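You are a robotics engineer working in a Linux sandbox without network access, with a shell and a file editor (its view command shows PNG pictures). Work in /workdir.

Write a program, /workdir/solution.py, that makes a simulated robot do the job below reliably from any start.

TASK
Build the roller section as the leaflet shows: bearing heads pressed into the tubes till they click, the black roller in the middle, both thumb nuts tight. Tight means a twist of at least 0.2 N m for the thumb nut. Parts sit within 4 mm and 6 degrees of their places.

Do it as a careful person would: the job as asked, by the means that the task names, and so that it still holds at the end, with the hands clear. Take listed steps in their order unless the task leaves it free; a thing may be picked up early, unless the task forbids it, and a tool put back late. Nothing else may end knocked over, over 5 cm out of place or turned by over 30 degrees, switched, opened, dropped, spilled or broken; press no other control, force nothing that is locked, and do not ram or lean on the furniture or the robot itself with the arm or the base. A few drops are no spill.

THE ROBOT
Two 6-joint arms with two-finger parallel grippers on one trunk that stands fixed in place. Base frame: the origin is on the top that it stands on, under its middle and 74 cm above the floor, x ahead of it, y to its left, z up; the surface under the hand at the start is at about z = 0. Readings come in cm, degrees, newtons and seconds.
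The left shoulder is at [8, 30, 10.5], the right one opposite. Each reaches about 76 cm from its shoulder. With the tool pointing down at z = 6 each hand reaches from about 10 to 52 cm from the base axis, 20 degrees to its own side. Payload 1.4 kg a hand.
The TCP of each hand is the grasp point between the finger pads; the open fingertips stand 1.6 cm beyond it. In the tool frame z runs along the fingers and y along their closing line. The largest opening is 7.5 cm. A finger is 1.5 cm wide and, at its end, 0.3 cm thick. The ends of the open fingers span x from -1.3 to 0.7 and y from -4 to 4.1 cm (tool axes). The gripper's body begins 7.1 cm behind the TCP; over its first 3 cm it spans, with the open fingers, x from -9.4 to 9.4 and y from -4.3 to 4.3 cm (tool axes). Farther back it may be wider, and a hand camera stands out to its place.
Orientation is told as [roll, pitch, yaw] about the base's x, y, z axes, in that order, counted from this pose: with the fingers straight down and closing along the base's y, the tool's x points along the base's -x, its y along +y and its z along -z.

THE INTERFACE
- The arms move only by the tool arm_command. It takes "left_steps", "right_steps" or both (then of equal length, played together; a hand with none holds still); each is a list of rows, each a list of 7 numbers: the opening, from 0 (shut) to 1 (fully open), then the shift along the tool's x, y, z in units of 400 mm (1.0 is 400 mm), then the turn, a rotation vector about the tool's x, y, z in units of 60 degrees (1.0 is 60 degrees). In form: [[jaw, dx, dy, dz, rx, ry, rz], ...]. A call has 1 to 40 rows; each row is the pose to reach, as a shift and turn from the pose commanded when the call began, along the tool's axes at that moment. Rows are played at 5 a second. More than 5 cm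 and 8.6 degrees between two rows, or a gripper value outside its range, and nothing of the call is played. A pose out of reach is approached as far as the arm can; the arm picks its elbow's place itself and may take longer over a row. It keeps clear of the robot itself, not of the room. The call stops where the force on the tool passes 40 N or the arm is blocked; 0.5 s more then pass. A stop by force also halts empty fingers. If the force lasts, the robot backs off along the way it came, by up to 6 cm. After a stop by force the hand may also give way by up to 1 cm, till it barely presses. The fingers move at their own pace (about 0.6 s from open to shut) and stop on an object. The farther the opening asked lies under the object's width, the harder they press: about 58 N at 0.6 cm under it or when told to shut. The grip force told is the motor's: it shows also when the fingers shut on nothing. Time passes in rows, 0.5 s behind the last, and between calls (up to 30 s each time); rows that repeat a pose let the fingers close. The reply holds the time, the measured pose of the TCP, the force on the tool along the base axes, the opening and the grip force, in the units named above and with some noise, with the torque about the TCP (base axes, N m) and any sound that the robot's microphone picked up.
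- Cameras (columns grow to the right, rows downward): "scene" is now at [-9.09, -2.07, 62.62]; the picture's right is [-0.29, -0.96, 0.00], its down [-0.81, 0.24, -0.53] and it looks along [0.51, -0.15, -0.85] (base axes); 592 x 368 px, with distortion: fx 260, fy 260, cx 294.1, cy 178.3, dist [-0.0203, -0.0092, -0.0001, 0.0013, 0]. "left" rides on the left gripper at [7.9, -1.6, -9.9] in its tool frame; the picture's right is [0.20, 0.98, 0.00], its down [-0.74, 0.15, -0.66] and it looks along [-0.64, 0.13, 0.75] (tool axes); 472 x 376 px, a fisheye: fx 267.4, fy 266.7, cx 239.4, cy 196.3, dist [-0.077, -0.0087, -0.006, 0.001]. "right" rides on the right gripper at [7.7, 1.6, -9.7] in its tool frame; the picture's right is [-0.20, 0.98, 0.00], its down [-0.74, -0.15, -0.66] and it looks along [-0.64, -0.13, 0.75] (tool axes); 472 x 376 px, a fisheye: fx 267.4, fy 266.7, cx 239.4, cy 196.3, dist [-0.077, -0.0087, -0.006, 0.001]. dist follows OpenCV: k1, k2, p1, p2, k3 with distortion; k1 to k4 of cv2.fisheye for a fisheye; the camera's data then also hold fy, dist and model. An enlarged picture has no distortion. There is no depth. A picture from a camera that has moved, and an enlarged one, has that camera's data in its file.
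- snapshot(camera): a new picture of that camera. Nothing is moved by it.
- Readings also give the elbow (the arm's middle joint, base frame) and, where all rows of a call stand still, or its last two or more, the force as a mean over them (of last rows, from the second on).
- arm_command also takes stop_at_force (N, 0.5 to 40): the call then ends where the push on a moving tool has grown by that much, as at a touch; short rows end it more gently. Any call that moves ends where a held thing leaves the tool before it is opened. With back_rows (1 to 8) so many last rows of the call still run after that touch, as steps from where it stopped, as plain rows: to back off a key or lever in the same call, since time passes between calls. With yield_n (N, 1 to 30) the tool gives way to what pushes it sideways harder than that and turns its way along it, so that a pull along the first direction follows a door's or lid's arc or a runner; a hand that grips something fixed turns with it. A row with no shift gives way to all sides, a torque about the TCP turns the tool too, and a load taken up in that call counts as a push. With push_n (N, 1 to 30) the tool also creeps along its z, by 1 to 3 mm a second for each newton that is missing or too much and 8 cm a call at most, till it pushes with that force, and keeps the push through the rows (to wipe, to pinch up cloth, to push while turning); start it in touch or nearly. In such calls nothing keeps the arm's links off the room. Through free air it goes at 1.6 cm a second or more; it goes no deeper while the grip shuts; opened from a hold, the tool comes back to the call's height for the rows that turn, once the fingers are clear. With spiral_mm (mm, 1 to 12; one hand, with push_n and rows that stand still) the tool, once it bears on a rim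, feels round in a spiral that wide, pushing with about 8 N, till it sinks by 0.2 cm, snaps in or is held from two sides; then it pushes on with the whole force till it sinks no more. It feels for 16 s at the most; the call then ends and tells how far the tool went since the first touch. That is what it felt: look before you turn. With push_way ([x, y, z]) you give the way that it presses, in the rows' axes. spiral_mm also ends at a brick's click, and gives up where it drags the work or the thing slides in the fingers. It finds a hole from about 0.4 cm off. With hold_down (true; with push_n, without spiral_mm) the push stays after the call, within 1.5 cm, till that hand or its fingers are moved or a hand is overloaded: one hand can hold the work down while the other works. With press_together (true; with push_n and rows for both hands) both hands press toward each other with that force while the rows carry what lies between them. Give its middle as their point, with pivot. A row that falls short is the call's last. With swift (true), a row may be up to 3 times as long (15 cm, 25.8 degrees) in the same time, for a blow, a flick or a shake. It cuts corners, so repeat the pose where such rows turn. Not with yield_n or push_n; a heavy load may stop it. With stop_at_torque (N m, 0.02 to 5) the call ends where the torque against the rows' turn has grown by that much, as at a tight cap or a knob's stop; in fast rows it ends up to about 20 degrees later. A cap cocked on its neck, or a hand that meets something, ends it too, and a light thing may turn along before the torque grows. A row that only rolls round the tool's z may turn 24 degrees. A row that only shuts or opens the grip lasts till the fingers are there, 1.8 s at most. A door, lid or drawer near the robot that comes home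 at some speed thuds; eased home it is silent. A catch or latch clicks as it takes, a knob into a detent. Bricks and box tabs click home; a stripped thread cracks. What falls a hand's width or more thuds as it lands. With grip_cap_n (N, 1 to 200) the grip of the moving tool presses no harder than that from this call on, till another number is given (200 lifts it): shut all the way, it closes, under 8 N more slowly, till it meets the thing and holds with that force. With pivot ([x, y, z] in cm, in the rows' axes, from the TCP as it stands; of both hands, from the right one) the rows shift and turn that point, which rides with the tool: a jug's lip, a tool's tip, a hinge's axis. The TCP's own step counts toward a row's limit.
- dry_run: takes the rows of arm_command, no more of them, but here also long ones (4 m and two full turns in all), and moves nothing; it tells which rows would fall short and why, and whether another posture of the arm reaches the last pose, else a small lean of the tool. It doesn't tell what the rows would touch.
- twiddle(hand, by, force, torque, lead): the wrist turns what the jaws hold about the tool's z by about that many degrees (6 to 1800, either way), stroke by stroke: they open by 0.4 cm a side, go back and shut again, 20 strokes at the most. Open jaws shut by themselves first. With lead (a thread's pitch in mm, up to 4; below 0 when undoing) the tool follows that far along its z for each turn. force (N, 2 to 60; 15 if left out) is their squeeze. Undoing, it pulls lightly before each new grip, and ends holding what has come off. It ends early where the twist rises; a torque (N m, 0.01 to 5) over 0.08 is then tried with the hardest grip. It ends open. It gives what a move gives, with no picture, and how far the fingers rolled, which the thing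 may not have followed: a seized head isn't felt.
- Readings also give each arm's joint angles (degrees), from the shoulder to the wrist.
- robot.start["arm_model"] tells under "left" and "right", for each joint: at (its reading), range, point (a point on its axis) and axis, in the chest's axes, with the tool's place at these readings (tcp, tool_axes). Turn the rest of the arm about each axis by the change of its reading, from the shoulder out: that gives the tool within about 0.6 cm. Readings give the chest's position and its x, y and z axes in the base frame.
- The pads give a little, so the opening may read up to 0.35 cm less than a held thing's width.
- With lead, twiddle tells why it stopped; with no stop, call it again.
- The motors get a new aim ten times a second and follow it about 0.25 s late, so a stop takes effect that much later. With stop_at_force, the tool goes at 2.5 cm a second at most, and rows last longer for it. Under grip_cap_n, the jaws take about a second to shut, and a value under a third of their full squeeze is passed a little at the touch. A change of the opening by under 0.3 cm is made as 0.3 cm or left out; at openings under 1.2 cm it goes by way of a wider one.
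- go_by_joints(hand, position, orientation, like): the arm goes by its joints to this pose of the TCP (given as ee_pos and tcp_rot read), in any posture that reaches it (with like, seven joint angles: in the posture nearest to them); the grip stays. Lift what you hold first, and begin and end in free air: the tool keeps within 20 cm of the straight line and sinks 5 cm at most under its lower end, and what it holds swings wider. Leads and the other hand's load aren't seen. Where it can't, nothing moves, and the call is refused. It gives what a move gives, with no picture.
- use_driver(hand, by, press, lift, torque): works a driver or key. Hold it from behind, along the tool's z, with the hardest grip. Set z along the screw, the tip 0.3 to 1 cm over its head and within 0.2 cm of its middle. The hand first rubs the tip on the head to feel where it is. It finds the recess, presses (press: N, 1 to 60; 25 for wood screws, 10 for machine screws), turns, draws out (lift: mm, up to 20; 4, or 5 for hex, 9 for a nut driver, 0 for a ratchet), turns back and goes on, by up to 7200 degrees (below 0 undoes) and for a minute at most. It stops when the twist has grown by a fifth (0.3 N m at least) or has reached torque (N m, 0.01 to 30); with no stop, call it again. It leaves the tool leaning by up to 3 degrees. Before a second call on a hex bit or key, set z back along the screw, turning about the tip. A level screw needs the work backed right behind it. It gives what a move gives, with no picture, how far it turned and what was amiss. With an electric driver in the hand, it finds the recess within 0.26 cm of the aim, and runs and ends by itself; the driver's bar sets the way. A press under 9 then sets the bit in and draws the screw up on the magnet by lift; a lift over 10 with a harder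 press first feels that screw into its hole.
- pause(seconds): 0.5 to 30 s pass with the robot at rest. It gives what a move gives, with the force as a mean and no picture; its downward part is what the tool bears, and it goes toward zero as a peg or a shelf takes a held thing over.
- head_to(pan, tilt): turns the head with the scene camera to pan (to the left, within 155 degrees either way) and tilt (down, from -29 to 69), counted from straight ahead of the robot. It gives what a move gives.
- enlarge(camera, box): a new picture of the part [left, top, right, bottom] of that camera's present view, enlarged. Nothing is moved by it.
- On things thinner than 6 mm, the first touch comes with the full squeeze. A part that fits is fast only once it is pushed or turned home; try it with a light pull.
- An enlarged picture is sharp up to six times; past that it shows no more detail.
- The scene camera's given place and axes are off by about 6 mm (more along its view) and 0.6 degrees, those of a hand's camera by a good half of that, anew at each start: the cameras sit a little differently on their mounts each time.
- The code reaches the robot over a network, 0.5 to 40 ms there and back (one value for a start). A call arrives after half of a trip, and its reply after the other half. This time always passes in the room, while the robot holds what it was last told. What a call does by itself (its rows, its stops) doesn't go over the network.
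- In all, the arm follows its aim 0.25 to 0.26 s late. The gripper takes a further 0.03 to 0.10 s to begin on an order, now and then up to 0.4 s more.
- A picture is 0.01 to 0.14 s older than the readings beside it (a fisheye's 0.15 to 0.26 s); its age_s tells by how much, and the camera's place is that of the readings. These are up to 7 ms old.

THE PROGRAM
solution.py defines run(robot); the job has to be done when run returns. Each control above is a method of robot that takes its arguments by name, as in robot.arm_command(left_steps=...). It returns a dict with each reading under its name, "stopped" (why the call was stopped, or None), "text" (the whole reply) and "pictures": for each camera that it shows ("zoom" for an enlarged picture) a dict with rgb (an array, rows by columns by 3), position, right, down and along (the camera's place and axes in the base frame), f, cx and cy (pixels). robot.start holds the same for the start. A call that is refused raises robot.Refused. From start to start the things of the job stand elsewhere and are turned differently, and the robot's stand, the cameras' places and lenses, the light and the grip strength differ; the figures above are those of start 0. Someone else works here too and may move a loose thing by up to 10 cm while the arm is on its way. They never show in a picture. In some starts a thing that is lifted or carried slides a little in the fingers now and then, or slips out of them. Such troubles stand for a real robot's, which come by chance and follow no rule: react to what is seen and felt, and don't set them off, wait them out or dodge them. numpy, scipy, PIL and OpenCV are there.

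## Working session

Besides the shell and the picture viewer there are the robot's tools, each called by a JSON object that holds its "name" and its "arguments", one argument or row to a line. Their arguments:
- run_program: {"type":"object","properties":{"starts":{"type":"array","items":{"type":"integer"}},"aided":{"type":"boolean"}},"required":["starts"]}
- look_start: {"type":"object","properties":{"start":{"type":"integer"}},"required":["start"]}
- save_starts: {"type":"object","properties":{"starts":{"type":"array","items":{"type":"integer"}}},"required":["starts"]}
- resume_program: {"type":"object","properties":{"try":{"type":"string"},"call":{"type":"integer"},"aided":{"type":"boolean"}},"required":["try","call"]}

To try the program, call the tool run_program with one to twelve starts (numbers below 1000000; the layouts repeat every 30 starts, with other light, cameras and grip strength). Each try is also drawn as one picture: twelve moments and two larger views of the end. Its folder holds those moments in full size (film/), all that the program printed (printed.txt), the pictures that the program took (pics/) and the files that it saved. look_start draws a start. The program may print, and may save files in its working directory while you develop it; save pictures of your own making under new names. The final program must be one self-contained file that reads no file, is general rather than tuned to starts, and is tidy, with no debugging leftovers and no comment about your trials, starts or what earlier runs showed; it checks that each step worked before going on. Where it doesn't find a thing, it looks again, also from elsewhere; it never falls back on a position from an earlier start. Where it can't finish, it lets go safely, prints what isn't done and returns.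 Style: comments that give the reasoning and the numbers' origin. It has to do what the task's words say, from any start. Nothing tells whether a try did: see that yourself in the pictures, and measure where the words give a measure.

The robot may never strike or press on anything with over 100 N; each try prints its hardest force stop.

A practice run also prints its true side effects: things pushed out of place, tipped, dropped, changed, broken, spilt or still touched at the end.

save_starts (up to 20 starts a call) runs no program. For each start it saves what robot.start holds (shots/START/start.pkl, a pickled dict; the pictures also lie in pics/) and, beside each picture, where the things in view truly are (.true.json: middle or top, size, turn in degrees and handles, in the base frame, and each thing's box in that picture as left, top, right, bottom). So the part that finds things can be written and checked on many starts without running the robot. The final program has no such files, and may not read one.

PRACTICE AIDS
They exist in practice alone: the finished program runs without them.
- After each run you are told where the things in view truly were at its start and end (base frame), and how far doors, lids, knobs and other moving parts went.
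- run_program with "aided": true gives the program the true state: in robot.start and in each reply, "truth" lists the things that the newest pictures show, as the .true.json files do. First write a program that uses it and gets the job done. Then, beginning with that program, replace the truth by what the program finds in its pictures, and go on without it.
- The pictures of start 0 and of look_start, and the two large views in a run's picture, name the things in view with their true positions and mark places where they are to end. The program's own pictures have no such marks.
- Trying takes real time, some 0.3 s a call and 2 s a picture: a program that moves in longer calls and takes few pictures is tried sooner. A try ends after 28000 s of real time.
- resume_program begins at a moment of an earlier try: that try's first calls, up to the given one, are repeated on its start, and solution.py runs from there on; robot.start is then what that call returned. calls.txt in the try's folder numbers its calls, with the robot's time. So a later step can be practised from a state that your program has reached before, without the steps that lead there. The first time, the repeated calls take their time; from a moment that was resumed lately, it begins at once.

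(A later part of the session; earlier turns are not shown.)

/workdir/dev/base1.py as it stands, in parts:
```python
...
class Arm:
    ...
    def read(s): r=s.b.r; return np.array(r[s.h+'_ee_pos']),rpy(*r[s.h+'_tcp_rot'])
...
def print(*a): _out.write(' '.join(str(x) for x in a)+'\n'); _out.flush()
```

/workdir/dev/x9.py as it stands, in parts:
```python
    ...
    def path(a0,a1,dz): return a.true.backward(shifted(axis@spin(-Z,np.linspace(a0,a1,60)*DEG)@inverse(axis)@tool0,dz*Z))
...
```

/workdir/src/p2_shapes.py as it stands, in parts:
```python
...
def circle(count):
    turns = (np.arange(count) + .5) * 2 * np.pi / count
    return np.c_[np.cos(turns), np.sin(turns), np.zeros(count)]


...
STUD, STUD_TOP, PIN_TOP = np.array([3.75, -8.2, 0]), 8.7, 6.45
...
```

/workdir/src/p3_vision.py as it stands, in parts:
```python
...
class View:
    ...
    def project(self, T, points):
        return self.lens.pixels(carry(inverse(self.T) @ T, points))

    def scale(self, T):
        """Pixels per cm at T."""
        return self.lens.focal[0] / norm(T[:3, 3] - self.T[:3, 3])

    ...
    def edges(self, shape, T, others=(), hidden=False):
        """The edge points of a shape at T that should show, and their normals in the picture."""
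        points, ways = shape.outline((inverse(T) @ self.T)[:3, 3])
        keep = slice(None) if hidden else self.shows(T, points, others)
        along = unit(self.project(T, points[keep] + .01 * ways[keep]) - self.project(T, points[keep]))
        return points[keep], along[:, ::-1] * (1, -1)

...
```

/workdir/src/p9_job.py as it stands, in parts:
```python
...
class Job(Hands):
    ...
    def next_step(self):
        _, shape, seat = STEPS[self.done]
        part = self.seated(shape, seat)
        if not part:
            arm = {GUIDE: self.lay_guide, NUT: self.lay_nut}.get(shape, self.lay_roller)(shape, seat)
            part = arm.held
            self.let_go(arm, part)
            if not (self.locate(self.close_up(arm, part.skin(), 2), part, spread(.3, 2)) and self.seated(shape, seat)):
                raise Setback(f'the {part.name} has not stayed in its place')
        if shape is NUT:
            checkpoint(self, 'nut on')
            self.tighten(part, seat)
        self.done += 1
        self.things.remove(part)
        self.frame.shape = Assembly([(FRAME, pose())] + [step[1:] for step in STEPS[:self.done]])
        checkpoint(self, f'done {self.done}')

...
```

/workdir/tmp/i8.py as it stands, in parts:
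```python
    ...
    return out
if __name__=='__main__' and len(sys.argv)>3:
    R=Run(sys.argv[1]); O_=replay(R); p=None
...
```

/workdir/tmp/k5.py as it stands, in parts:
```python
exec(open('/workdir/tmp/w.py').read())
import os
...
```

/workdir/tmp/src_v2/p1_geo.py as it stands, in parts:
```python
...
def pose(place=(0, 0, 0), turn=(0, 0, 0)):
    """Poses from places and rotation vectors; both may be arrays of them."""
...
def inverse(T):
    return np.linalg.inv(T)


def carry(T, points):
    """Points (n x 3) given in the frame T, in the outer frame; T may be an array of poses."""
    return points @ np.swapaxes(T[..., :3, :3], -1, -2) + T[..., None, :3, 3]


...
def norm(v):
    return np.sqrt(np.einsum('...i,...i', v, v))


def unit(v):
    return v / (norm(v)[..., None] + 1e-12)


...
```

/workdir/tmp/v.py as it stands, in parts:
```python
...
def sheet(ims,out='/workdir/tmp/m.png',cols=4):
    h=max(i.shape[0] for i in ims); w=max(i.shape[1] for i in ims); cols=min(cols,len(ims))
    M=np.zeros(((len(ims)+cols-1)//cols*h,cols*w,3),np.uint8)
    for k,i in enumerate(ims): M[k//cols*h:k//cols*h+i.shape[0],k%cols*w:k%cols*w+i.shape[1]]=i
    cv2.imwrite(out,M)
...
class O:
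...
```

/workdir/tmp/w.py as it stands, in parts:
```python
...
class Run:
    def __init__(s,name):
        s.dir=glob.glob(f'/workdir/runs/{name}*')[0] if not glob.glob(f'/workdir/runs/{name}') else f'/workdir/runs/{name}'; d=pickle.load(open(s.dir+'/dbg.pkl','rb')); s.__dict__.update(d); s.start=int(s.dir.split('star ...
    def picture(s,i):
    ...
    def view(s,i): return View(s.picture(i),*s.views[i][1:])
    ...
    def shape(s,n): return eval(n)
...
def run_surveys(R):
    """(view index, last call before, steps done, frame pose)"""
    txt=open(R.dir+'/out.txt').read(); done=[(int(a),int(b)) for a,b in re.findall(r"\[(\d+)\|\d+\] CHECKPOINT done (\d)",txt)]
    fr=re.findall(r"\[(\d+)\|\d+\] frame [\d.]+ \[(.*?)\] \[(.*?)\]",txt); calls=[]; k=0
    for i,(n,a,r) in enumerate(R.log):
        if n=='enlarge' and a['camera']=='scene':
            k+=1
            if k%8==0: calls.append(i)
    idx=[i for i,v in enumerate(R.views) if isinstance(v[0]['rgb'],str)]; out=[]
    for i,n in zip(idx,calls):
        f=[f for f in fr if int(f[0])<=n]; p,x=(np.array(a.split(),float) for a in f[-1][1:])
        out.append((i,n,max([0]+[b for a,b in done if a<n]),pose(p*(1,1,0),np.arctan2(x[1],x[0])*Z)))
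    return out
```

```bash
cd /workdir; cat src/p2*.py | sed -n 110,210p; cat > tmp/k6.py <<'E'
exec(open('/workdir/tmp/w.py').read())
R=Run(sys.argv[1]); ims=[]
for n in map(int,sys.argv[2:]):
    fs=[f for f in R.fits if f['n']==n]; v=R.view(fs[0]['view']); im=np.ascontiguousarray(v.rgb.copy()); k=800/im.shape[1]; im=cv2.resize(im,None,fx=k,fy=k,interpolation=cv2.INTER_CUBIC)
    done=set()
    for f in fs:
        if f['shape'] in done: continue
        done.add(f['shape'])
        for p in v.project(f['T'],v.edges(R.shape(f['shape']),f['T'],[O(R.shape(a),T) for a,T in f['others'] if a])[0]): cv2.circle(im,(int((p[0]+.5)*k),int((p[1]+.5)*k)),2,(255,0,255) if f['shape']=='NUT' else (255,0,0),-1)
    ims.append(im)
sheet(ims,cols=2)
E
python tmp/k6.py 028_start10 777 787
```

```text
        self.parts = [(shape, T, inverse(T)) for shape, T in parts]
        self.points = np.vstack([carry(T, shape.points) for shape, T, _ in self.parts])
        self.skin = np.vstack([carry(T, shape.skin) for shape, T, _ in self.parts])
        self.tints = np.concatenate([shape.tints for shape, *_ in self.parts])
        self.low, self.high = (f(np.vstack([self.points, self.skin]), 0) for f in (np.min, np.max))
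        self.middle, self.size = (self.low + self.high) / 2, norm(self.high - self.low)

    def distance(self, points):
        return np.min([shape.distance(carry(back, points)) for shape, _, back in self.parts], 0)

    def hides(self, eye, points, shrink=.02):
        return np.any([shape.hides(carry(back, eye[None])[0], carry(back, points), shrink)
                       for shape, _, back in self.parts], 0)

    def outline(self, eye):
        edges = [(T, *shape.outline(carry(back, eye[None])[0])) for shape, T, back in self.parts]
        points = np.vstack([carry(T, points) for T, points, _ in edges])
        keep = ~self.hides(eye, points)
        return points[keep], np.vstack([ways @ T[:3, :3].T for T, _, ways in edges])[keep]


# The kit's measures, taken from enlarged pictures of its parts.
# Frame: x runs along its walls; it is the same when turned by half a turn.
WALL_TOP, WALL_IN, WALL_OUT, FRAME_END, FEET, PLATE = 5., 7.4, 9., 11.25, .28, .8
NOTCH_PITCH, NOTCH_HALF, NOTCH_FLOOR, NOTCH_BEVEL = 7.5, .55, 3.6, .3
STUD, STUD_TOP, PIN_TOP = np.array([3.75, -8.2, 0]), 8.7, 6.45


def frame_shape():
    profile = [(-FRAME_END, FEET), (-FRAME_END, WALL_TOP)]
    for middle in NOTCH_PITCH * np.arange(-1, 2):
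        flank = [(NOTCH_HALF + NOTCH_BEVEL, WALL_TOP), (NOTCH_HALF, WALL_TOP - NOTCH_BEVEL), (NOTCH_HALF, NOTCH_FLOOR)]
        profile += [(middle - x, z) for x, z in flank] + [(middle + x, z) for x, z in flank[::-1]]
    profile += [(FRAME_END, WALL_TOP), (FRAME_END, FEET)]
    length = (-FRAME_END, FRAME_END)
    solids, lines = [box(length, (-WALL_OUT, WALL_OUT), (FEET, PLATE), 'plain')], []
    for side in (-1, 1):
        across = sorted((side * WALL_IN, side * WALL_OUT))
        solids.append(box(length, across, (FEET, NOTCH_FLOOR), 'plain'))
        for middle in NOTCH_PITCH * np.arange(-1.5, 2):
            ends = middle + np.array([-1, 1]) * (NOTCH_PITCH / 2 - NOTCH_HALF)
            solids.append(box(np.clip(ends, *length), across, (NOTCH_FLOOR, WALL_TOP - NOTCH_BEVEL)))
            ends -= np.array([-1, 1]) * NOTCH_BEVEL
            solids.append(box(np.clip(ends, *length), across, (WALL_TOP - NOTCH_BEVEL, WALL_TOP), 'plain'))
        solids.append(rod(.28, (WALL_TOP, STUD_TOP), at=side * STUD[:2]))
        solids.append(rod(.3, (WALL_TOP, PIN_TOP - .2), at=side * STUD[:2] * (-1, 1)))
        for y in across:
            lines += [((a[0], y, a[1]), (b[0], y, b[1])) for a, b in zip(profile, profile[1:])]
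        lines += [((x, across[0], z), (x, across[1], z)) for x, z in profile[1:-1]]
        lines += [((-FRAME_END, side * y, z), (FRAME_END, side * y, z)) for y, z in ((WALL_OUT, FEET), (WALL_IN, PLATE))]
        lines += [((side * FRAME_END, -y, z), (side * FRAME_END, y, z)) for y, z in ((WALL_OUT, FEET), (WALL_IN, PLATE))]
    return Shape(solids, lines=lines, pitch=.8)


FRAME = frame_shape()
# Head: z runs from the plug to the axle, from the face of the flange that meets the tube.
PLUG, FLANGE, HUB_TOP, AXLE_TOP, AXLE_RADIUS = 1.4, .35, .8, 2.45, .5
HEAD_RODS = [(2.5, (0, FLANGE), 'blue'), (1.2, (FLANGE, HUB_TOP - .1), None), (AXLE_RADIUS, (HUB_TOP - .1, AXLE_TOP - .1), None)]
HEAD_RINGS = [(2.5, 0), (2.5, FLANGE), (1.65, FLANGE + .06), (1.2, HUB_TOP - .1), (.4, AXLE_TOP)]
HEAD = Shape([rod(*part) for part in HEAD_RODS] + [rod(2.24, (.2 - PLUG, 0), 'blue'), rod(2., (-PLUG, .2 - PLUG))],
             rings=HEAD_RINGS + [(2.02, -PLUG)], pitch=.35)
TUBE_RADIUS, TUBE_END = 2.5, 6.5


def roller_shape(tint, heads):
    """A tube with no head, with one at its +z end, or with two."""
    solids, rings = [rod(TUBE_RADIUS, (-TUBE_END, TUBE_END), tint)], []
    for end in (1, -1)[:heads]:
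        solids += [rod(radius, np.sort(end * (TUBE_END + np.array(zs))), tint) for radius, zs, tint in HEAD_RODS]
        rings += [(radius, end * (TUBE_END + z)) for radius, z in HEAD_RINGS]
    for end in (1, -1)[heads:]:
        rings += [(TUBE_RADIUS, end * TUBE_END), (2.28, end * TUBE_END)]
    return Shape(solids, rings, pitch=.45)


STEEL, BLACK = ([roller_shape(tint, heads) for heads in range(3)] for tint in ('pale', 'dark'))
# Guide: z runs along it, x along its two holes.
GUIDE_HALF = np.array([1.2, .9, 11.25])
GUIDE = Shape([box(*np.outer(GUIDE_HALF, (-1, 1)), 'yellow')], lines=box_lines(np.zeros(3), GUIDE_HALF) + [
    (centre + .35 * a[[2, 0, 1]], centre + .35 * b[[2, 0, 1]])
    for centre in (x * X + z * Z for x in (-1.2, 1.2) for z in (-3.75, 3.75))
    for a, b in zip(circle(10), np.roll(circle(10), 1, 0))])
# Nut: z runs from its collar to its knurled head, from the collar's face.
NUT_RADIUS, NUT_COLLAR, NUT_TOP = 1.31, .7, 1.8
NUT = Shape([rod(NUT_RADIUS, (NUT_COLLAR, NUT_TOP), 'dim'), rod(.69, (0, NUT_COLLAR), 'dim')],
            rings=[(NUT_RADIUS, NUT_COLLAR), (NUT_RADIUS, NUT_TOP), (.69, 0), (.34, 0), (.34, NUT_TOP)], pitch=.25)
BOARD_TOP = 1.2
BOARD = Shape([box((-13, 13), (-13.5, 13.5), (0, BOARD_TOP), 'plain')],
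              lines=box_lines(BOARD_TOP / 2 * Z, np.array([13, 13.5, BOARD_TOP / 2])), pitch=1.5)
# The leaflet, an A3 sheet on a board that leans back; the survey shows its lowest strip.
LEAFLET_LEAN = 28.5
LEAFLET_FOOT = Shape([box((0, .3), (-21.3, 21.3), (0, 8), 'pale')], pitch=1., lines=[
    (-21.3 * Y, 21.3 * Y), *((y * Y, y * Y + 8 * Z) for y in (-21.3, 21.3))])
LEAFLET = Shape([box((-.3, 15), (-21.6, 21.6), (-8, 30))], pitch=9)
BLOCK = Shape([rod(2.5, (0, 2.4), 'plain')], rings=[(2.5, 0), (2.5, 2.4), (1.3, 2.4)])
```

View /workdir/tmp/m.png

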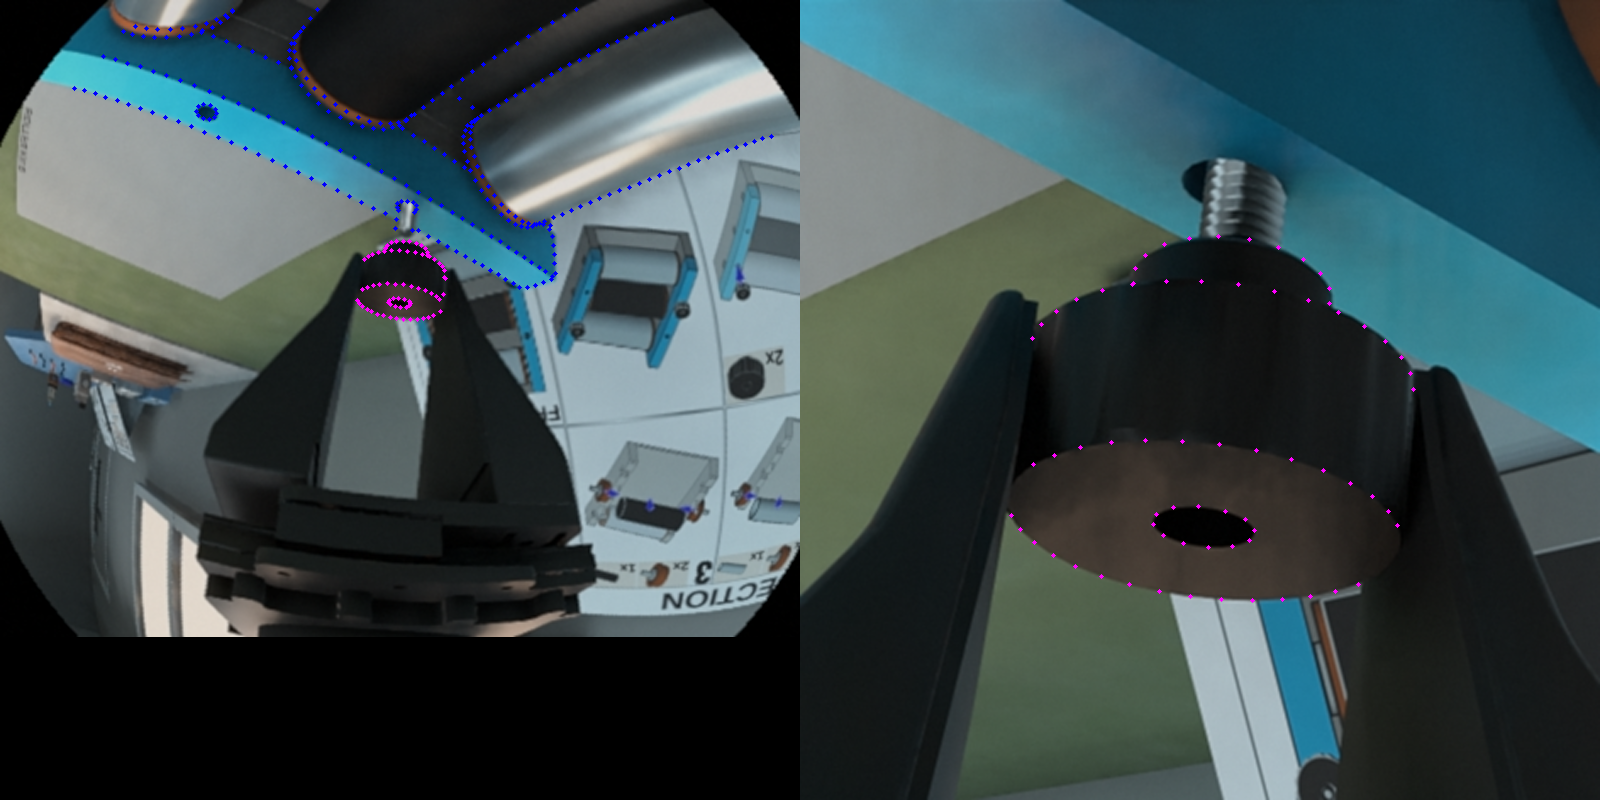

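```bash
cd /workdir; cat > tmp/k7.py <<'E'
exec(open('/workdir/tmp/w.py').read())
import os
EP=[]
for d in sorted(glob.glob('/workdir/runs/028_*')):
    if not os.path.exists(d+'/dbg.pkl'): continue
    L=open(d+'/out.txt').read().split('\n'); ep=None
    for l in L:
        if re.search('hover.*thumb',l): ep=dict(run=d.split('/')[-1],start=int(l[1:l.index('|')]),touch=[]); EP.append(ep)
        elif ' touch ' in l: ep['touch'].append((int(l[1:l.index('|')]),float(l.split('touch')[1].split()[0])))
        elif 'has not stayed' in l and ep: ep['bad']=True
def bestfit(R,n,pre):
    fs=[f for f in R.fits if f['n']==n and f['shape'].startswith(pre)]
    return max(fs,key=lambda f:f['edges']+.5*min(f['colour'],.8)) if fs else None
if __name__=='__main__' and len(sys.argv)==1:
  for k,ep in enumerate(EP):
    if not ep['touch']: continue
    R=Run(ep['run']); good=ep if not ep.get('bad') else EP[k+1]
    stud=bestfit(R,good['touch'][-1][0],'NUT')['T'][:3,3]; print(ep['run'],'bad' if ep.get('bad') else '', 'stud',stud)
    prev=ep['start']
    for n,h in ep['touch']:
        z=bestfit(R,n,'NUT'); ns=[f['n'] for f in R.fits if prev<f['n']<n and f['shape'].startswith('ASM')]; prev=n
        fr=bestfit(R,ns[-1],'ASM'); w=bestfit(R,ns[-1],'NUT'); V=R.views[fr['view']][1]; Vz=R.views[z['view']][1]
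        S=min((carry(fr['T'],(s*STUD+STUD_TOP*Z)[None])[0] for s in (1,-1)),key=lambda p:norm(p-stud))
        ray=unit(S-V[:3,3]); tip=bestfit(R,ep['touch'][0][0],'NUT')['T'][2,3]
        S2=S+ray*(tip-S[2])/ray[2]; G=min((carry(fr['guess'],(s*STUD+STUD_TOP*Z)[None])[0] for s in (1,-1)),key=lambda p:norm(p-stud))
        dn=V[:3,:3]@((inverse(V)@w['T'])[:3,3]-(inverse(Vz)@z['T'])[:3,3])
        print(f'  {n} h {h:.2f} z {z["T"][2,3]:.2f} nut-stud',(z['T'][:3,3]-stud)[:2],'| wide nut err',dn,'| fit',(S-stud)[:2],f'{S[2]:.2f}','slid',(S2-stud)[:2],'prior',(G-stud)[:2],'ray',ray)
E
python tmp/k7.py
```

```text
028_start10 bad stud [ 39.48 -11.22   8.31]
  736 h 8.68 z 8.69 nut-stud [0.2  0.59] | wide nut err [ 0.12 -0.2  -0.14] | fit [-0.11 -0.  ] 8.99 slid [ 0.23 -0.39] prior [ 0.03 -0.06] ray [ 0.56 -0.65 -0.51]
  752 h 8.70 z 8.70 nut-stud [-0.16  0.15] | wide nut err [ 0.09 -0.17 -0.12] | fit [-0.11 -0.08] 8.98 slid [ 0.24 -0.45] prior [ 0.03 -0.06] ray [ 0.59 -0.63 -0.51]
  761 h 8.69 z 8.69 nut-stud [-0.26  0.01] | wide nut err [ 0.09 -0.18 -0.12] | fit [-0.1  -0.14] 8.92 slid [ 0.16 -0.42] prior [ 0.03 -0.06] ray [ 0.59 -0.62 -0.52]
  774 h 8.68 z 8.69 nut-stud [-0.14  0.3 ] | wide nut err [ 0.12 -0.2  -0.13] | fit [-0.11 -0.05] 8.86 slid [ 0.09 -0.26] prior [ 0.03 -0.06] ray [ 0.59 -0.62 -0.52]
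  787 h 8.69 z 8.69 nut-stud [-0.3   0.32] | wide nut err [ 0.15 -0.22 -0.15] | fit [-0.11 -0.11] 8.89 slid [ 0.12 -0.36] prior [ 0.03 -0.06] ray [ 0.58 -0.63 -0.52]
  796 h 8.72 z 8.72 nut-stud [-0.45  0.15] | wide nut err [ 0.08 -0.19 -0.12] | fit [-0.1  -0.09] 8.94 slid [ 0.19 -0.4 ] prior [ 0.03 -0.06] ray [ 0.58 -0.63 -0.51]
  809 h 8.71 z 8.71 nut-stud [-0.25  0.15] | wide nut err [ 0.11 -0.22 -0.14] | fit [-0.07  0.04] 8.96 slid [ 0.25 -0.29] prior [ 0.03 -0.06] ray [ 0.6  -0.61 -0.52]
  822 h 8.67 z 8.67 nut-stud [-0.04  0.48] | wide nut err [ 0.09 -0.17 -0.12] | fit [-0.09 -0.01] 8.89 slid [ 0.14 -0.26] prior [ 0.03 -0.06] ray [ 0.58 -0.63 -0.52]
  835 h 7.98 z 7.97 nut-stud [-0.37  0.78] | wide nut err [ 0.09 -0.17 -0.12] | fit [-0.12  0.02] 8.96 slid [ 0.18 -0.32] prior [ 0.03 -0.06] ray [ 0.56 -0.65 -0.52]
028_start10  stud [ 39.48 -11.22   8.31]
  875 h 8.70 z 8.70 nut-stud [0.29 0.41] | wide nut err [ 0.11 -0.15 -0.1 ] | fit [-0.08 -0.13] 8.96 slid [ 0.21 -0.46] prior [ 0.03 -0.06] ray [ 0.57 -0.65 -0.51]
  888 h 8.74 z 8.73 nut-stud [-0.15  0.05] | wide nut err [ 0.06 -0.1  -0.08] | fit [-0.1  -0.09] 8.87 slid [ 0.09 -0.3 ] prior [ 0.03 -0.06] ray [ 0.57 -0.64 -0.52]
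  896 h 8.67 z 8.67 nut-stud [-0.32 -0.04] | wide nut err [ 0.04 -0.11 -0.08] | fit [-0.12 -0.  ] 8.97 slid [ 0.2  -0.33] prior [ 0.03 -0.06] ray [ 0.6  -0.61 -0.51]
  909 h 8.65 z 8.65 nut-stud [-0.13  0.25] | wide nut err [ 0.11 -0.16 -0.11] | fit [-0.07  0.03] 8.92 slid [ 0.19 -0.23] prior [ 0.03 -0.06] ray [ 0.61 -0.61 -0.51]
  922 h 8.69 z 8.69 nut-stud [-0.36  0.09] | wide nut err [ 0.09 -0.14 -0.1 ] | fit [-0.1   0.01] 8.98 slid [ 0.23 -0.33] prior [ 0.03 -0.06] ray [ 0.6  -0.63 -0.5 ]
  932 h 8.67 z 8.68 nut-stud [-0.34 -0.03] | wide nut err [ 0.05 -0.11 -0.09] | fit [ 0.11 -0.46] 8.65 slid [ 0.05 -0.4 ] prior [ 0.03 -0.06] ray [ 0.61 -0.61 -0.51]
  940 h 8.30 z 8.31 nut-stud [0. 0.] | wide nut err [ 0.09 -0.17 -0.11] | fit [-0.14  0.03] 8.90 slid [ 0.11 -0.21] prior [ 0.03 -0.06] ray [ 0.61 -0.61 -0.51]
028_start11 bad stud [ 38.52 -13.49   8.05]
  848 h 8.74 z 8.75 nut-stud [0.3 0.7] | wide nut err [ 0.15 -0.28 -0.17] | fit [-0.1   0.09] 9.03 slid [ 0.19 -0.31] prior [-0.02  0.05] ray [ 0.52 -0.7  -0.49]
  870 h 8.71 z 8.71 nut-stud [-0.26  0.44] | wide nut err [ 0.11 -0.22 -0.14] | fit [-0.09  0.11] 8.94 slid [ 0.13 -0.17] prior [-0.02  0.05] ray [ 0.56 -0.68 -0.47]
  883 h 8.69 z 8.70 nut-stud [-0.2   0.33] | wide nut err [ 0.09 -0.16 -0.11] | fit [-0.13  0.13] 8.88 slid [ 0.   -0.03] prior [-0.02  0.05] ray [ 0.54 -0.66 -0.52]
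  894 h 8.69 z 8.70 nut-stud [-0.13  0.45] | wide nut err [ 0.1  -0.17 -0.11] | fit [-0.13  0.12] 8.85 slid [-0.02 -0.01] prior [-0.02  0.05] ray [ 0.55 -0.66 -0.51]
  909 h 8.68 z 8.69 nut-stud [-0.3   0.45] | wide nut err [ 0.04 -0.08 -0.08] | fit [-0.05  0.1 ] 8.98 slid [ 0.21 -0.22] prior [-0.02  0.05] ray [ 0.56 -0.67 -0.48]
  931 h 8.05 z 8.06 nut-stud [-0.7   0.65] | wide nut err [ 0.14 -0.28 -0.17] | fit [-0.1   0.12] 8.84 slid [-0.01  0.01] prior [-0.02  0.05] ray [ 0.56 -0.66 -0.51]
028_start11  stud [ 38.52 -13.49   8.05]
  999 h 8.66 z 8.66 nut-stud [0.26 0.58] | wide nut err [ 0.1  -0.15 -0.11] | fit [-0.1  0.1] 8.90 slid [ 0.17 -0.26] prior [-0.02  0.05] ray [ 0.53 -0.71 -0.47]
  1012 h 8.05 z 8.05 nut-stud [0. 0.] | wide nut err [ 0.09 -0.17 -0.1 ] | fit [-0.06  0.05] 8.96 slid [ 0.3  -0.39] prior [-0.02  0.05] ray [ 0.56 -0.68 -0.47]
028_start12  stud [43.87 -6.47  7.9 ]
  686 h 8.72 z 8.70 nut-stud [0.11 0.41] | wide nut err [ 0.1  -0.11 -0.09] | fit [-0.12  0.04] 8.97 slid [ 0.26 -0.28] prior [-0.19 -0.05] ray [ 0.67 -0.56 -0.48]
  705 h 7.90 z 7.90 nut-stud [0. 0.] | wide nut err [ 0.12 -0.14 -0.11] | fit [-0.18  0.04] 8.95 slid [ 0.18 -0.25] prior [-0.19 -0.05] ray [ 0.69 -0.54 -0.48]
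028_start12  stud [35.69  9.72  8.05]
  942 h 8.74 z 8.74 nut-stud [0.32 0.51] | wide nut err [-0.07 -0.04 -0.  ] | fit [-0.01 -0.05] 8.76 slid [ 0.   -0.05] prior [-0.12 -0.13] ray [ 0.61 -0.29 -0.74]
  958 h 8.06 z 8.05 nut-stud [0. 0.] | wide nut err [-0.08 -0.05  0.02] | fit [-0.03 -0.1 ] 8.81 slid [ 0.03 -0.12] prior [-0.12 -0.13] ray [ 0.62 -0.26 -0.74]
028_start15  stud [ 33.5  -20.07   8.07]
  777 h 8.76 z 8.77 nut-stud [-0.46  0.44] | wide nut err [ 0.18  0.01 -0.11] | fit [-0.21 -0.09] 8.88 slid [-0.02 -0.08] prior [-0.11  0.04] ray [ 0.87  0.03 -0.49]
  786 h 8.75 z 8.76 nut-stud [-0.37 -0.06] | wide nut err [ 0.18 -0.   -0.11] | fit [-0.2  -0.04] 8.89 slid [ 0.02 -0.03] prior [-0.11  0.04] ray [ 0.87  0.04 -0.49]
  794 h 8.74 z 8.75 nut-stud [-0.3 -0.1] | wide nut err [ 0.18  0.01 -0.11] | fit [-0.2   0.01] 8.93 slid [0.07 0.03] prior [-0.11  0.04] ray [ 0.86  0.08 -0.5 ]
  804 h 8.08 z 8.07 nut-stud [0. 0.] | wide nut err [ 0.18  0.01 -0.1 ] | fit [-0.17  0.02] 8.88 slid [0.02 0.03] prior [-0.11  0.04] ray [ 0.86  0.08 -0.5 ]
028_start15  stud [22.42 -5.74  8.03]
  1002 h 8.70 z 8.71 nut-stud [0.49 0.33] | wide nut err [-0.02 -0.02 -0.05] | fit [-0.01 -0.08] 8.71 slid [-0.   -0.08] prior [-0.09 -0.04] ray [ 0.39 -0.55 -0.74]
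  1016 h 8.02 z 8.03 nut-stud [0. 0.] | wide nut err [ 0.01 -0.04 -0.06] | fit [-0.03 -0.07] 8.74 slid [-0.01 -0.09] prior [-0.09 -0.04] ray [ 0.43 -0.51 -0.74]
028_start19  stud [ 40.29 -22.04   7.98]
  763 h 8.70 z 8.71 nut-stud [-0.34  0.56] | wide nut err [ 0.1  -0.04 -0.1 ] | fit [-0.17 -0.1 ] 8.80 slid [-0.03 -0.11] prior [-0.14 -0.04] ray [ 0.84 -0.08 -0.54]
  772 h 8.41 z 8.42 nut-stud [-0.09  0.01] | wide nut err [ 0.14 -0.05 -0.11] | fit [-0.21 -0.09] 8.80 slid [-0.07 -0.1 ] prior [-0.14 -0.04] ray [ 0.83 -0.07 -0.55]
  781 h 8.72 z 8.72 nut-stud [-0.22 -0.09] | wide nut err [ 0.14 -0.04 -0.11] | fit [-0.19 -0.11] 8.80 slid [-0.05 -0.12] prior [-0.14 -0.04] ray [ 0.83 -0.03 -0.56]
  790 h 7.98 z 7.98 nut-stud [0. 0.] | wide nut err [ 0.12 -0.04 -0.09] | fit [-0.18 -0.1 ] 8.79 slid [-0.05 -0.1 ] prior [-0.14 -0.04] ray [ 0.83 -0.03 -0.56]
028_start19  stud [34.84 -4.81  7.92]
  983 h 8.65 z 8.65 nut-stud [-0.11  0.75] | wide nut err [ 0.23  0.11 -0.1 ] | fit [ 0.04 -0.08] 8.77 slid [0.3  0.04] prior [-0.   -0.04] ray [ 0.83  0.41 -0.39]
  991 h 7.93 z 7.92 nut-stud [0. 0.] | wide nut err [ 0.14  0.04 -0.07] | fit [ 0.06 -0.08] 8.76 slid [0.31 0.05] prior [-0.   -0.04] ray [ 0.83  0.41 -0.38]
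028_start7  stud [ 43.17 -13.17   7.94]
  762 h 8.69 z 8.70 nut-stud [0.46 0.07] | wide nut err [ 0.19 -0.28 -0.12] | fit [ 0.09 -0.42] 8.73 slid [ 0.14 -0.48] prior [-0.02 -0.05] ray [ 0.59 -0.73 -0.34]
  775 h 8.68 z 8.69 nut-stud [-0.04 -0.48] | wide nut err [ 0.14 -0.17 -0.09] | fit [ 0.13 -0.34] 8.67 slid [ 0.07 -0.27] prior [-0.02 -0.05] ray [ 0.6  -0.72 -0.34]
  788 h 7.94 z 7.94 nut-stud [0. 0.] | wide nut err [ 0.21 -0.3  -0.12] | fit [ 0.13 -0.37] 8.70 slid [ 0.14 -0.38] prior [-0.02 -0.05] ray [ 0.63 -0.7  -0.34]
028_start7  stud [30.43 -0.52  8.06]
  998 h 8.71 z 8.72 nut-stud [0.26 0.38] | wide nut err [ 0.03 -0.02 -0.06] | fit [-0.17 -0.05] 8.83 slid [-0.08 -0.15] prior [-0.12 -0.04] ray [ 0.5  -0.59 -0.64]
  1007 h 8.04 z 8.06 nut-stud [0. 0.] | wide nut err [ 0.03 -0.09 -0.09] | fit [-0.09 -0.  ] 8.80 slid [-0.03 -0.07] prior [-0.12 -0.04] ray [ 0.5  -0.58 -0.64]
028_start9  stud [37.11 -8.59  8.  ]
  622 h 8.66 z 8.66 nut-stud [0.2  0.42] | wide nut err [ 0.08 -0.12 -0.1 ] | fit [-0.13  0.04] 8.84 slid [ 0.09 -0.15] prior [-0.09 -0.07] ray [ 0.65 -0.55 -0.52]
  635 h 8.00 z 8.00 nut-stud [0. 0.] | wide nut err [ 0.09 -0.12 -0.09] | fit [-0.11  0.  ] 8.78 slid [ 0.04 -0.13] prior [-0.09 -0.07] ray [ 0.66 -0.55 -0.51]
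028_start9  stud [29.53  7.8   8.01]
  808 h 8.73 z 8.72 nut-stud [0.4 0.5] | wide nut err [ 0.01 -0.09 -0.09] | fit [0.05 0.07] 8.69 slid [0.03 0.09] prior [ 0.03 -0.04] ray [ 0.52 -0.42 -0.75]
  816 h 8.03 z 8.01 nut-stud [0. 0.] | wide nut err [ 0.01 -0.08 -0.07] | fit [0.04 0.03] 8.69 slid [0.02 0.05] prior [ 0.03 -0.04] ray [ 0.52 -0.43 -0.74]
```

```bash
cd /workdir; sed -n 1,108p src/p2*.py; cat > tmp/k8.py <<'E'
sys_argv=None
src=open('/workdir/tmp/k7.py').read(); exec(src[:src.index("if __name__")])
ims=[]
for k,ep in enumerate(EP):
    if not ep['touch']: continue
    R=Run(ep['run']); good=ep if not ep.get('bad') else EP[k+1]
    stud=bestfit(R,good['touch'][-1][0],'NUT')['T'][:3,3]
    for n,h in ep['touch'][:1]+(ep['touch'][-1:] if ep.get('bad') else []):
        z=bestfit(R,n,'NUT'); v=R.view(z['view']); p=v.project(pose(),np.array([[*stud[:2],8.2]]))[0]; s=v.scale(z['T'])*1.3
        im=cv2.getRectSubPix(v.rgb,(int(2*s),int(2*s)),tuple(map(float,p))); ims.append(cv2.resize(im[...,::-1],(320,320),interpolation=cv2.INTER_CUBIC))
sheet(ims,cols=4)
E
python tmp/k8.py
```

```text
# ---------------------------------------------------------------- shapes

def box(xs, ys, zs, tint=None):
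    low, high = np.array([xs, ys, zs], float).T
    return (low + high) / 2, (high - low) / 2, False, tint


def rod(radius, zs, tint=None, at=(0, 0)):
    return np.r_[at, np.mean(zs)], np.array([radius, radius, (zs[1] - zs[0]) / 2]), True, tint


def circle(count):
    turns = (np.arange(count) + .5) * 2 * np.pi / count
    return np.c_[np.cos(turns), np.sin(turns), np.zeros(count)]


def between(a, b, pitch):
    """Points about `pitch` apart on a line, leaving out its ends."""
    a, b = np.asarray(a, float), np.asarray(b, float)
    count = max(1, int(round(norm(b - a) / pitch)))
    return a + np.outer((np.arange(count) + .5) / count, b - a)


def box_lines(centre, half):
    return [(centre + half * (a * p + b * q - r), centre + half * (a * p + b * q + r))
            for p, q, r in ((X, Y, Z), (Y, Z, X), (Z, X, Y)) for a in (-1, 1) for b in (-1, 1)]


class Shape:
    """Boxes and upright rods, with the edges that show in a picture: lines, rings and the rods' outlines.

    A ring is (radius, z) about the shape's z axis. Edges are sampled `pitch` apart.
    """

    def __init__(self, solids, rings=(), lines=(), pitch=.5):
        self.solids, self.rings, self.lines, self.pitch = list(solids), list(rings), list(lines), pitch
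        self.centres, self.halves, self.round = (np.array([s[i] for s in solids]) for i in range(3))
        points, ways = [np.zeros((0, 3))], [np.zeros((0, 3))]
        for radius, z in rings:
            out = circle(int(2 * np.pi * radius / pitch) + 4)
            points.append(radius * out + z * Z)
            ways.append(np.cross(Z, out))
        for a, b in lines:
            points.append(between(a, b, pitch))
            ways.append(np.tile(unit(np.subtract(b, a)), (len(points[-1]), 1)))
        self.points, self.ways = np.vstack(points), np.vstack(ways)
        patches = [self._surface(*solid[:3]) for solid in solids]
        self.skin = np.vstack(patches)
        self.tints = np.repeat([solid[3] for solid in solids], [len(p) for p in patches])
        self.low, self.high = (self.centres - self.halves).min(0), (self.centres + self.halves).max(0)
        self.middle, self.size = (self.low + self.high) / 2, norm(self.high - self.low)
        self.ends = np.array([self.low, self.high]) * Z

    def _surface(self, centre, half, is_round):
        pitch = 2 * self.pitch
        if is_round:
            out = half[0] * circle(int(2 * np.pi * half[0] / pitch) + 3)
            rims = [out + z for z in between(-half * Z, half * Z, pitch)]
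            return centre + np.vstack(rims + [.85 * out + side * half * Z for side in (-1, 1)])
        faces = [side * half * r + a + between(-half * q, half * q, pitch)
                 for p, q, r in ((X, Y, Z), (Y, Z, X), (Z, X, Y)) for side in (-1, 1)
                 for a in between(-half * p, half * p, pitch)]
        return centre + np.vstack(faces)

    def distance(self, points):
        """Signed distance of points, given in the shape's frame."""
        best = np.inf
        for centre, half, is_round, _ in self.solids:
            d = np.abs(points - centre)
            if is_round:
                d = np.stack([np.hypot(d[..., 0], d[..., 1]), d[..., 2]], -1) - half[1:]
            else:
                d = d - half
            best = np.minimum(best, norm(np.maximum(d, 0)) + np.minimum(d.max(-1), 0))
        return best

    def hides(self, eye, points, shrink=.02):
        """Whether the shape stands between the eye and each point."""
        start, half = eye - self.centres, np.maximum(self.halves - shrink, .01)
        way = (points - eye)[:, None] + 1e-9
        ends = (np.stack([-half, half])[:, None] - start) / way
        enter, leave = ends.min(0).max(-1), ends.max(0).min(-1)
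        a, b = (way[..., :2] ** 2).sum(-1), (way[..., :2] * start[:, :2]).sum(-1)
        root = np.sqrt(np.maximum(b * b - a * ((start[:, :2] ** 2).sum(-1) - half[:, 0] ** 2), 0))
        enter = np.where(self.round, np.maximum(enter, (-b - root) / a), enter)
        leave = np.where(self.round, np.minimum(leave, (-b + root) / a), leave)
        return (np.maximum(enter, 0) < np.minimum(leave, 1)).any(1)

    def outline(self, eye):
        """Points and directions of the edges that the shape itself does not hide from the eye."""
        points, ways = [self.points], [self.ways]
        for centre, half in zip(self.centres[self.round], self.halves[self.round]):
            toward = (eye - centre) * (X + Y)
            if norm(toward) > 1.5 * half[0]:
                near = half[0] / norm(toward)
                for side in (-1, 1):
                    foot = centre + half[0] * (near * unit(toward)
                                               + side * np.sqrt(1 - near ** 2) * np.cross(Z, unit(toward)))
                    points.append(between(foot - half * Z, foot + half * Z, self.pitch))
                    ways.append(np.tile(Z, (len(points[-1]), 1)))
        points, ways = np.vstack(points), np.vstack(ways)
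        keep = ~self.hides(eye, points) & (np.abs(np.sum(ways * unit(points - eye), 1)) < .95)
        return points[keep], ways[keep]


class Assembly:
    """Shapes at fixed poses, which serve together as one shape."""
```

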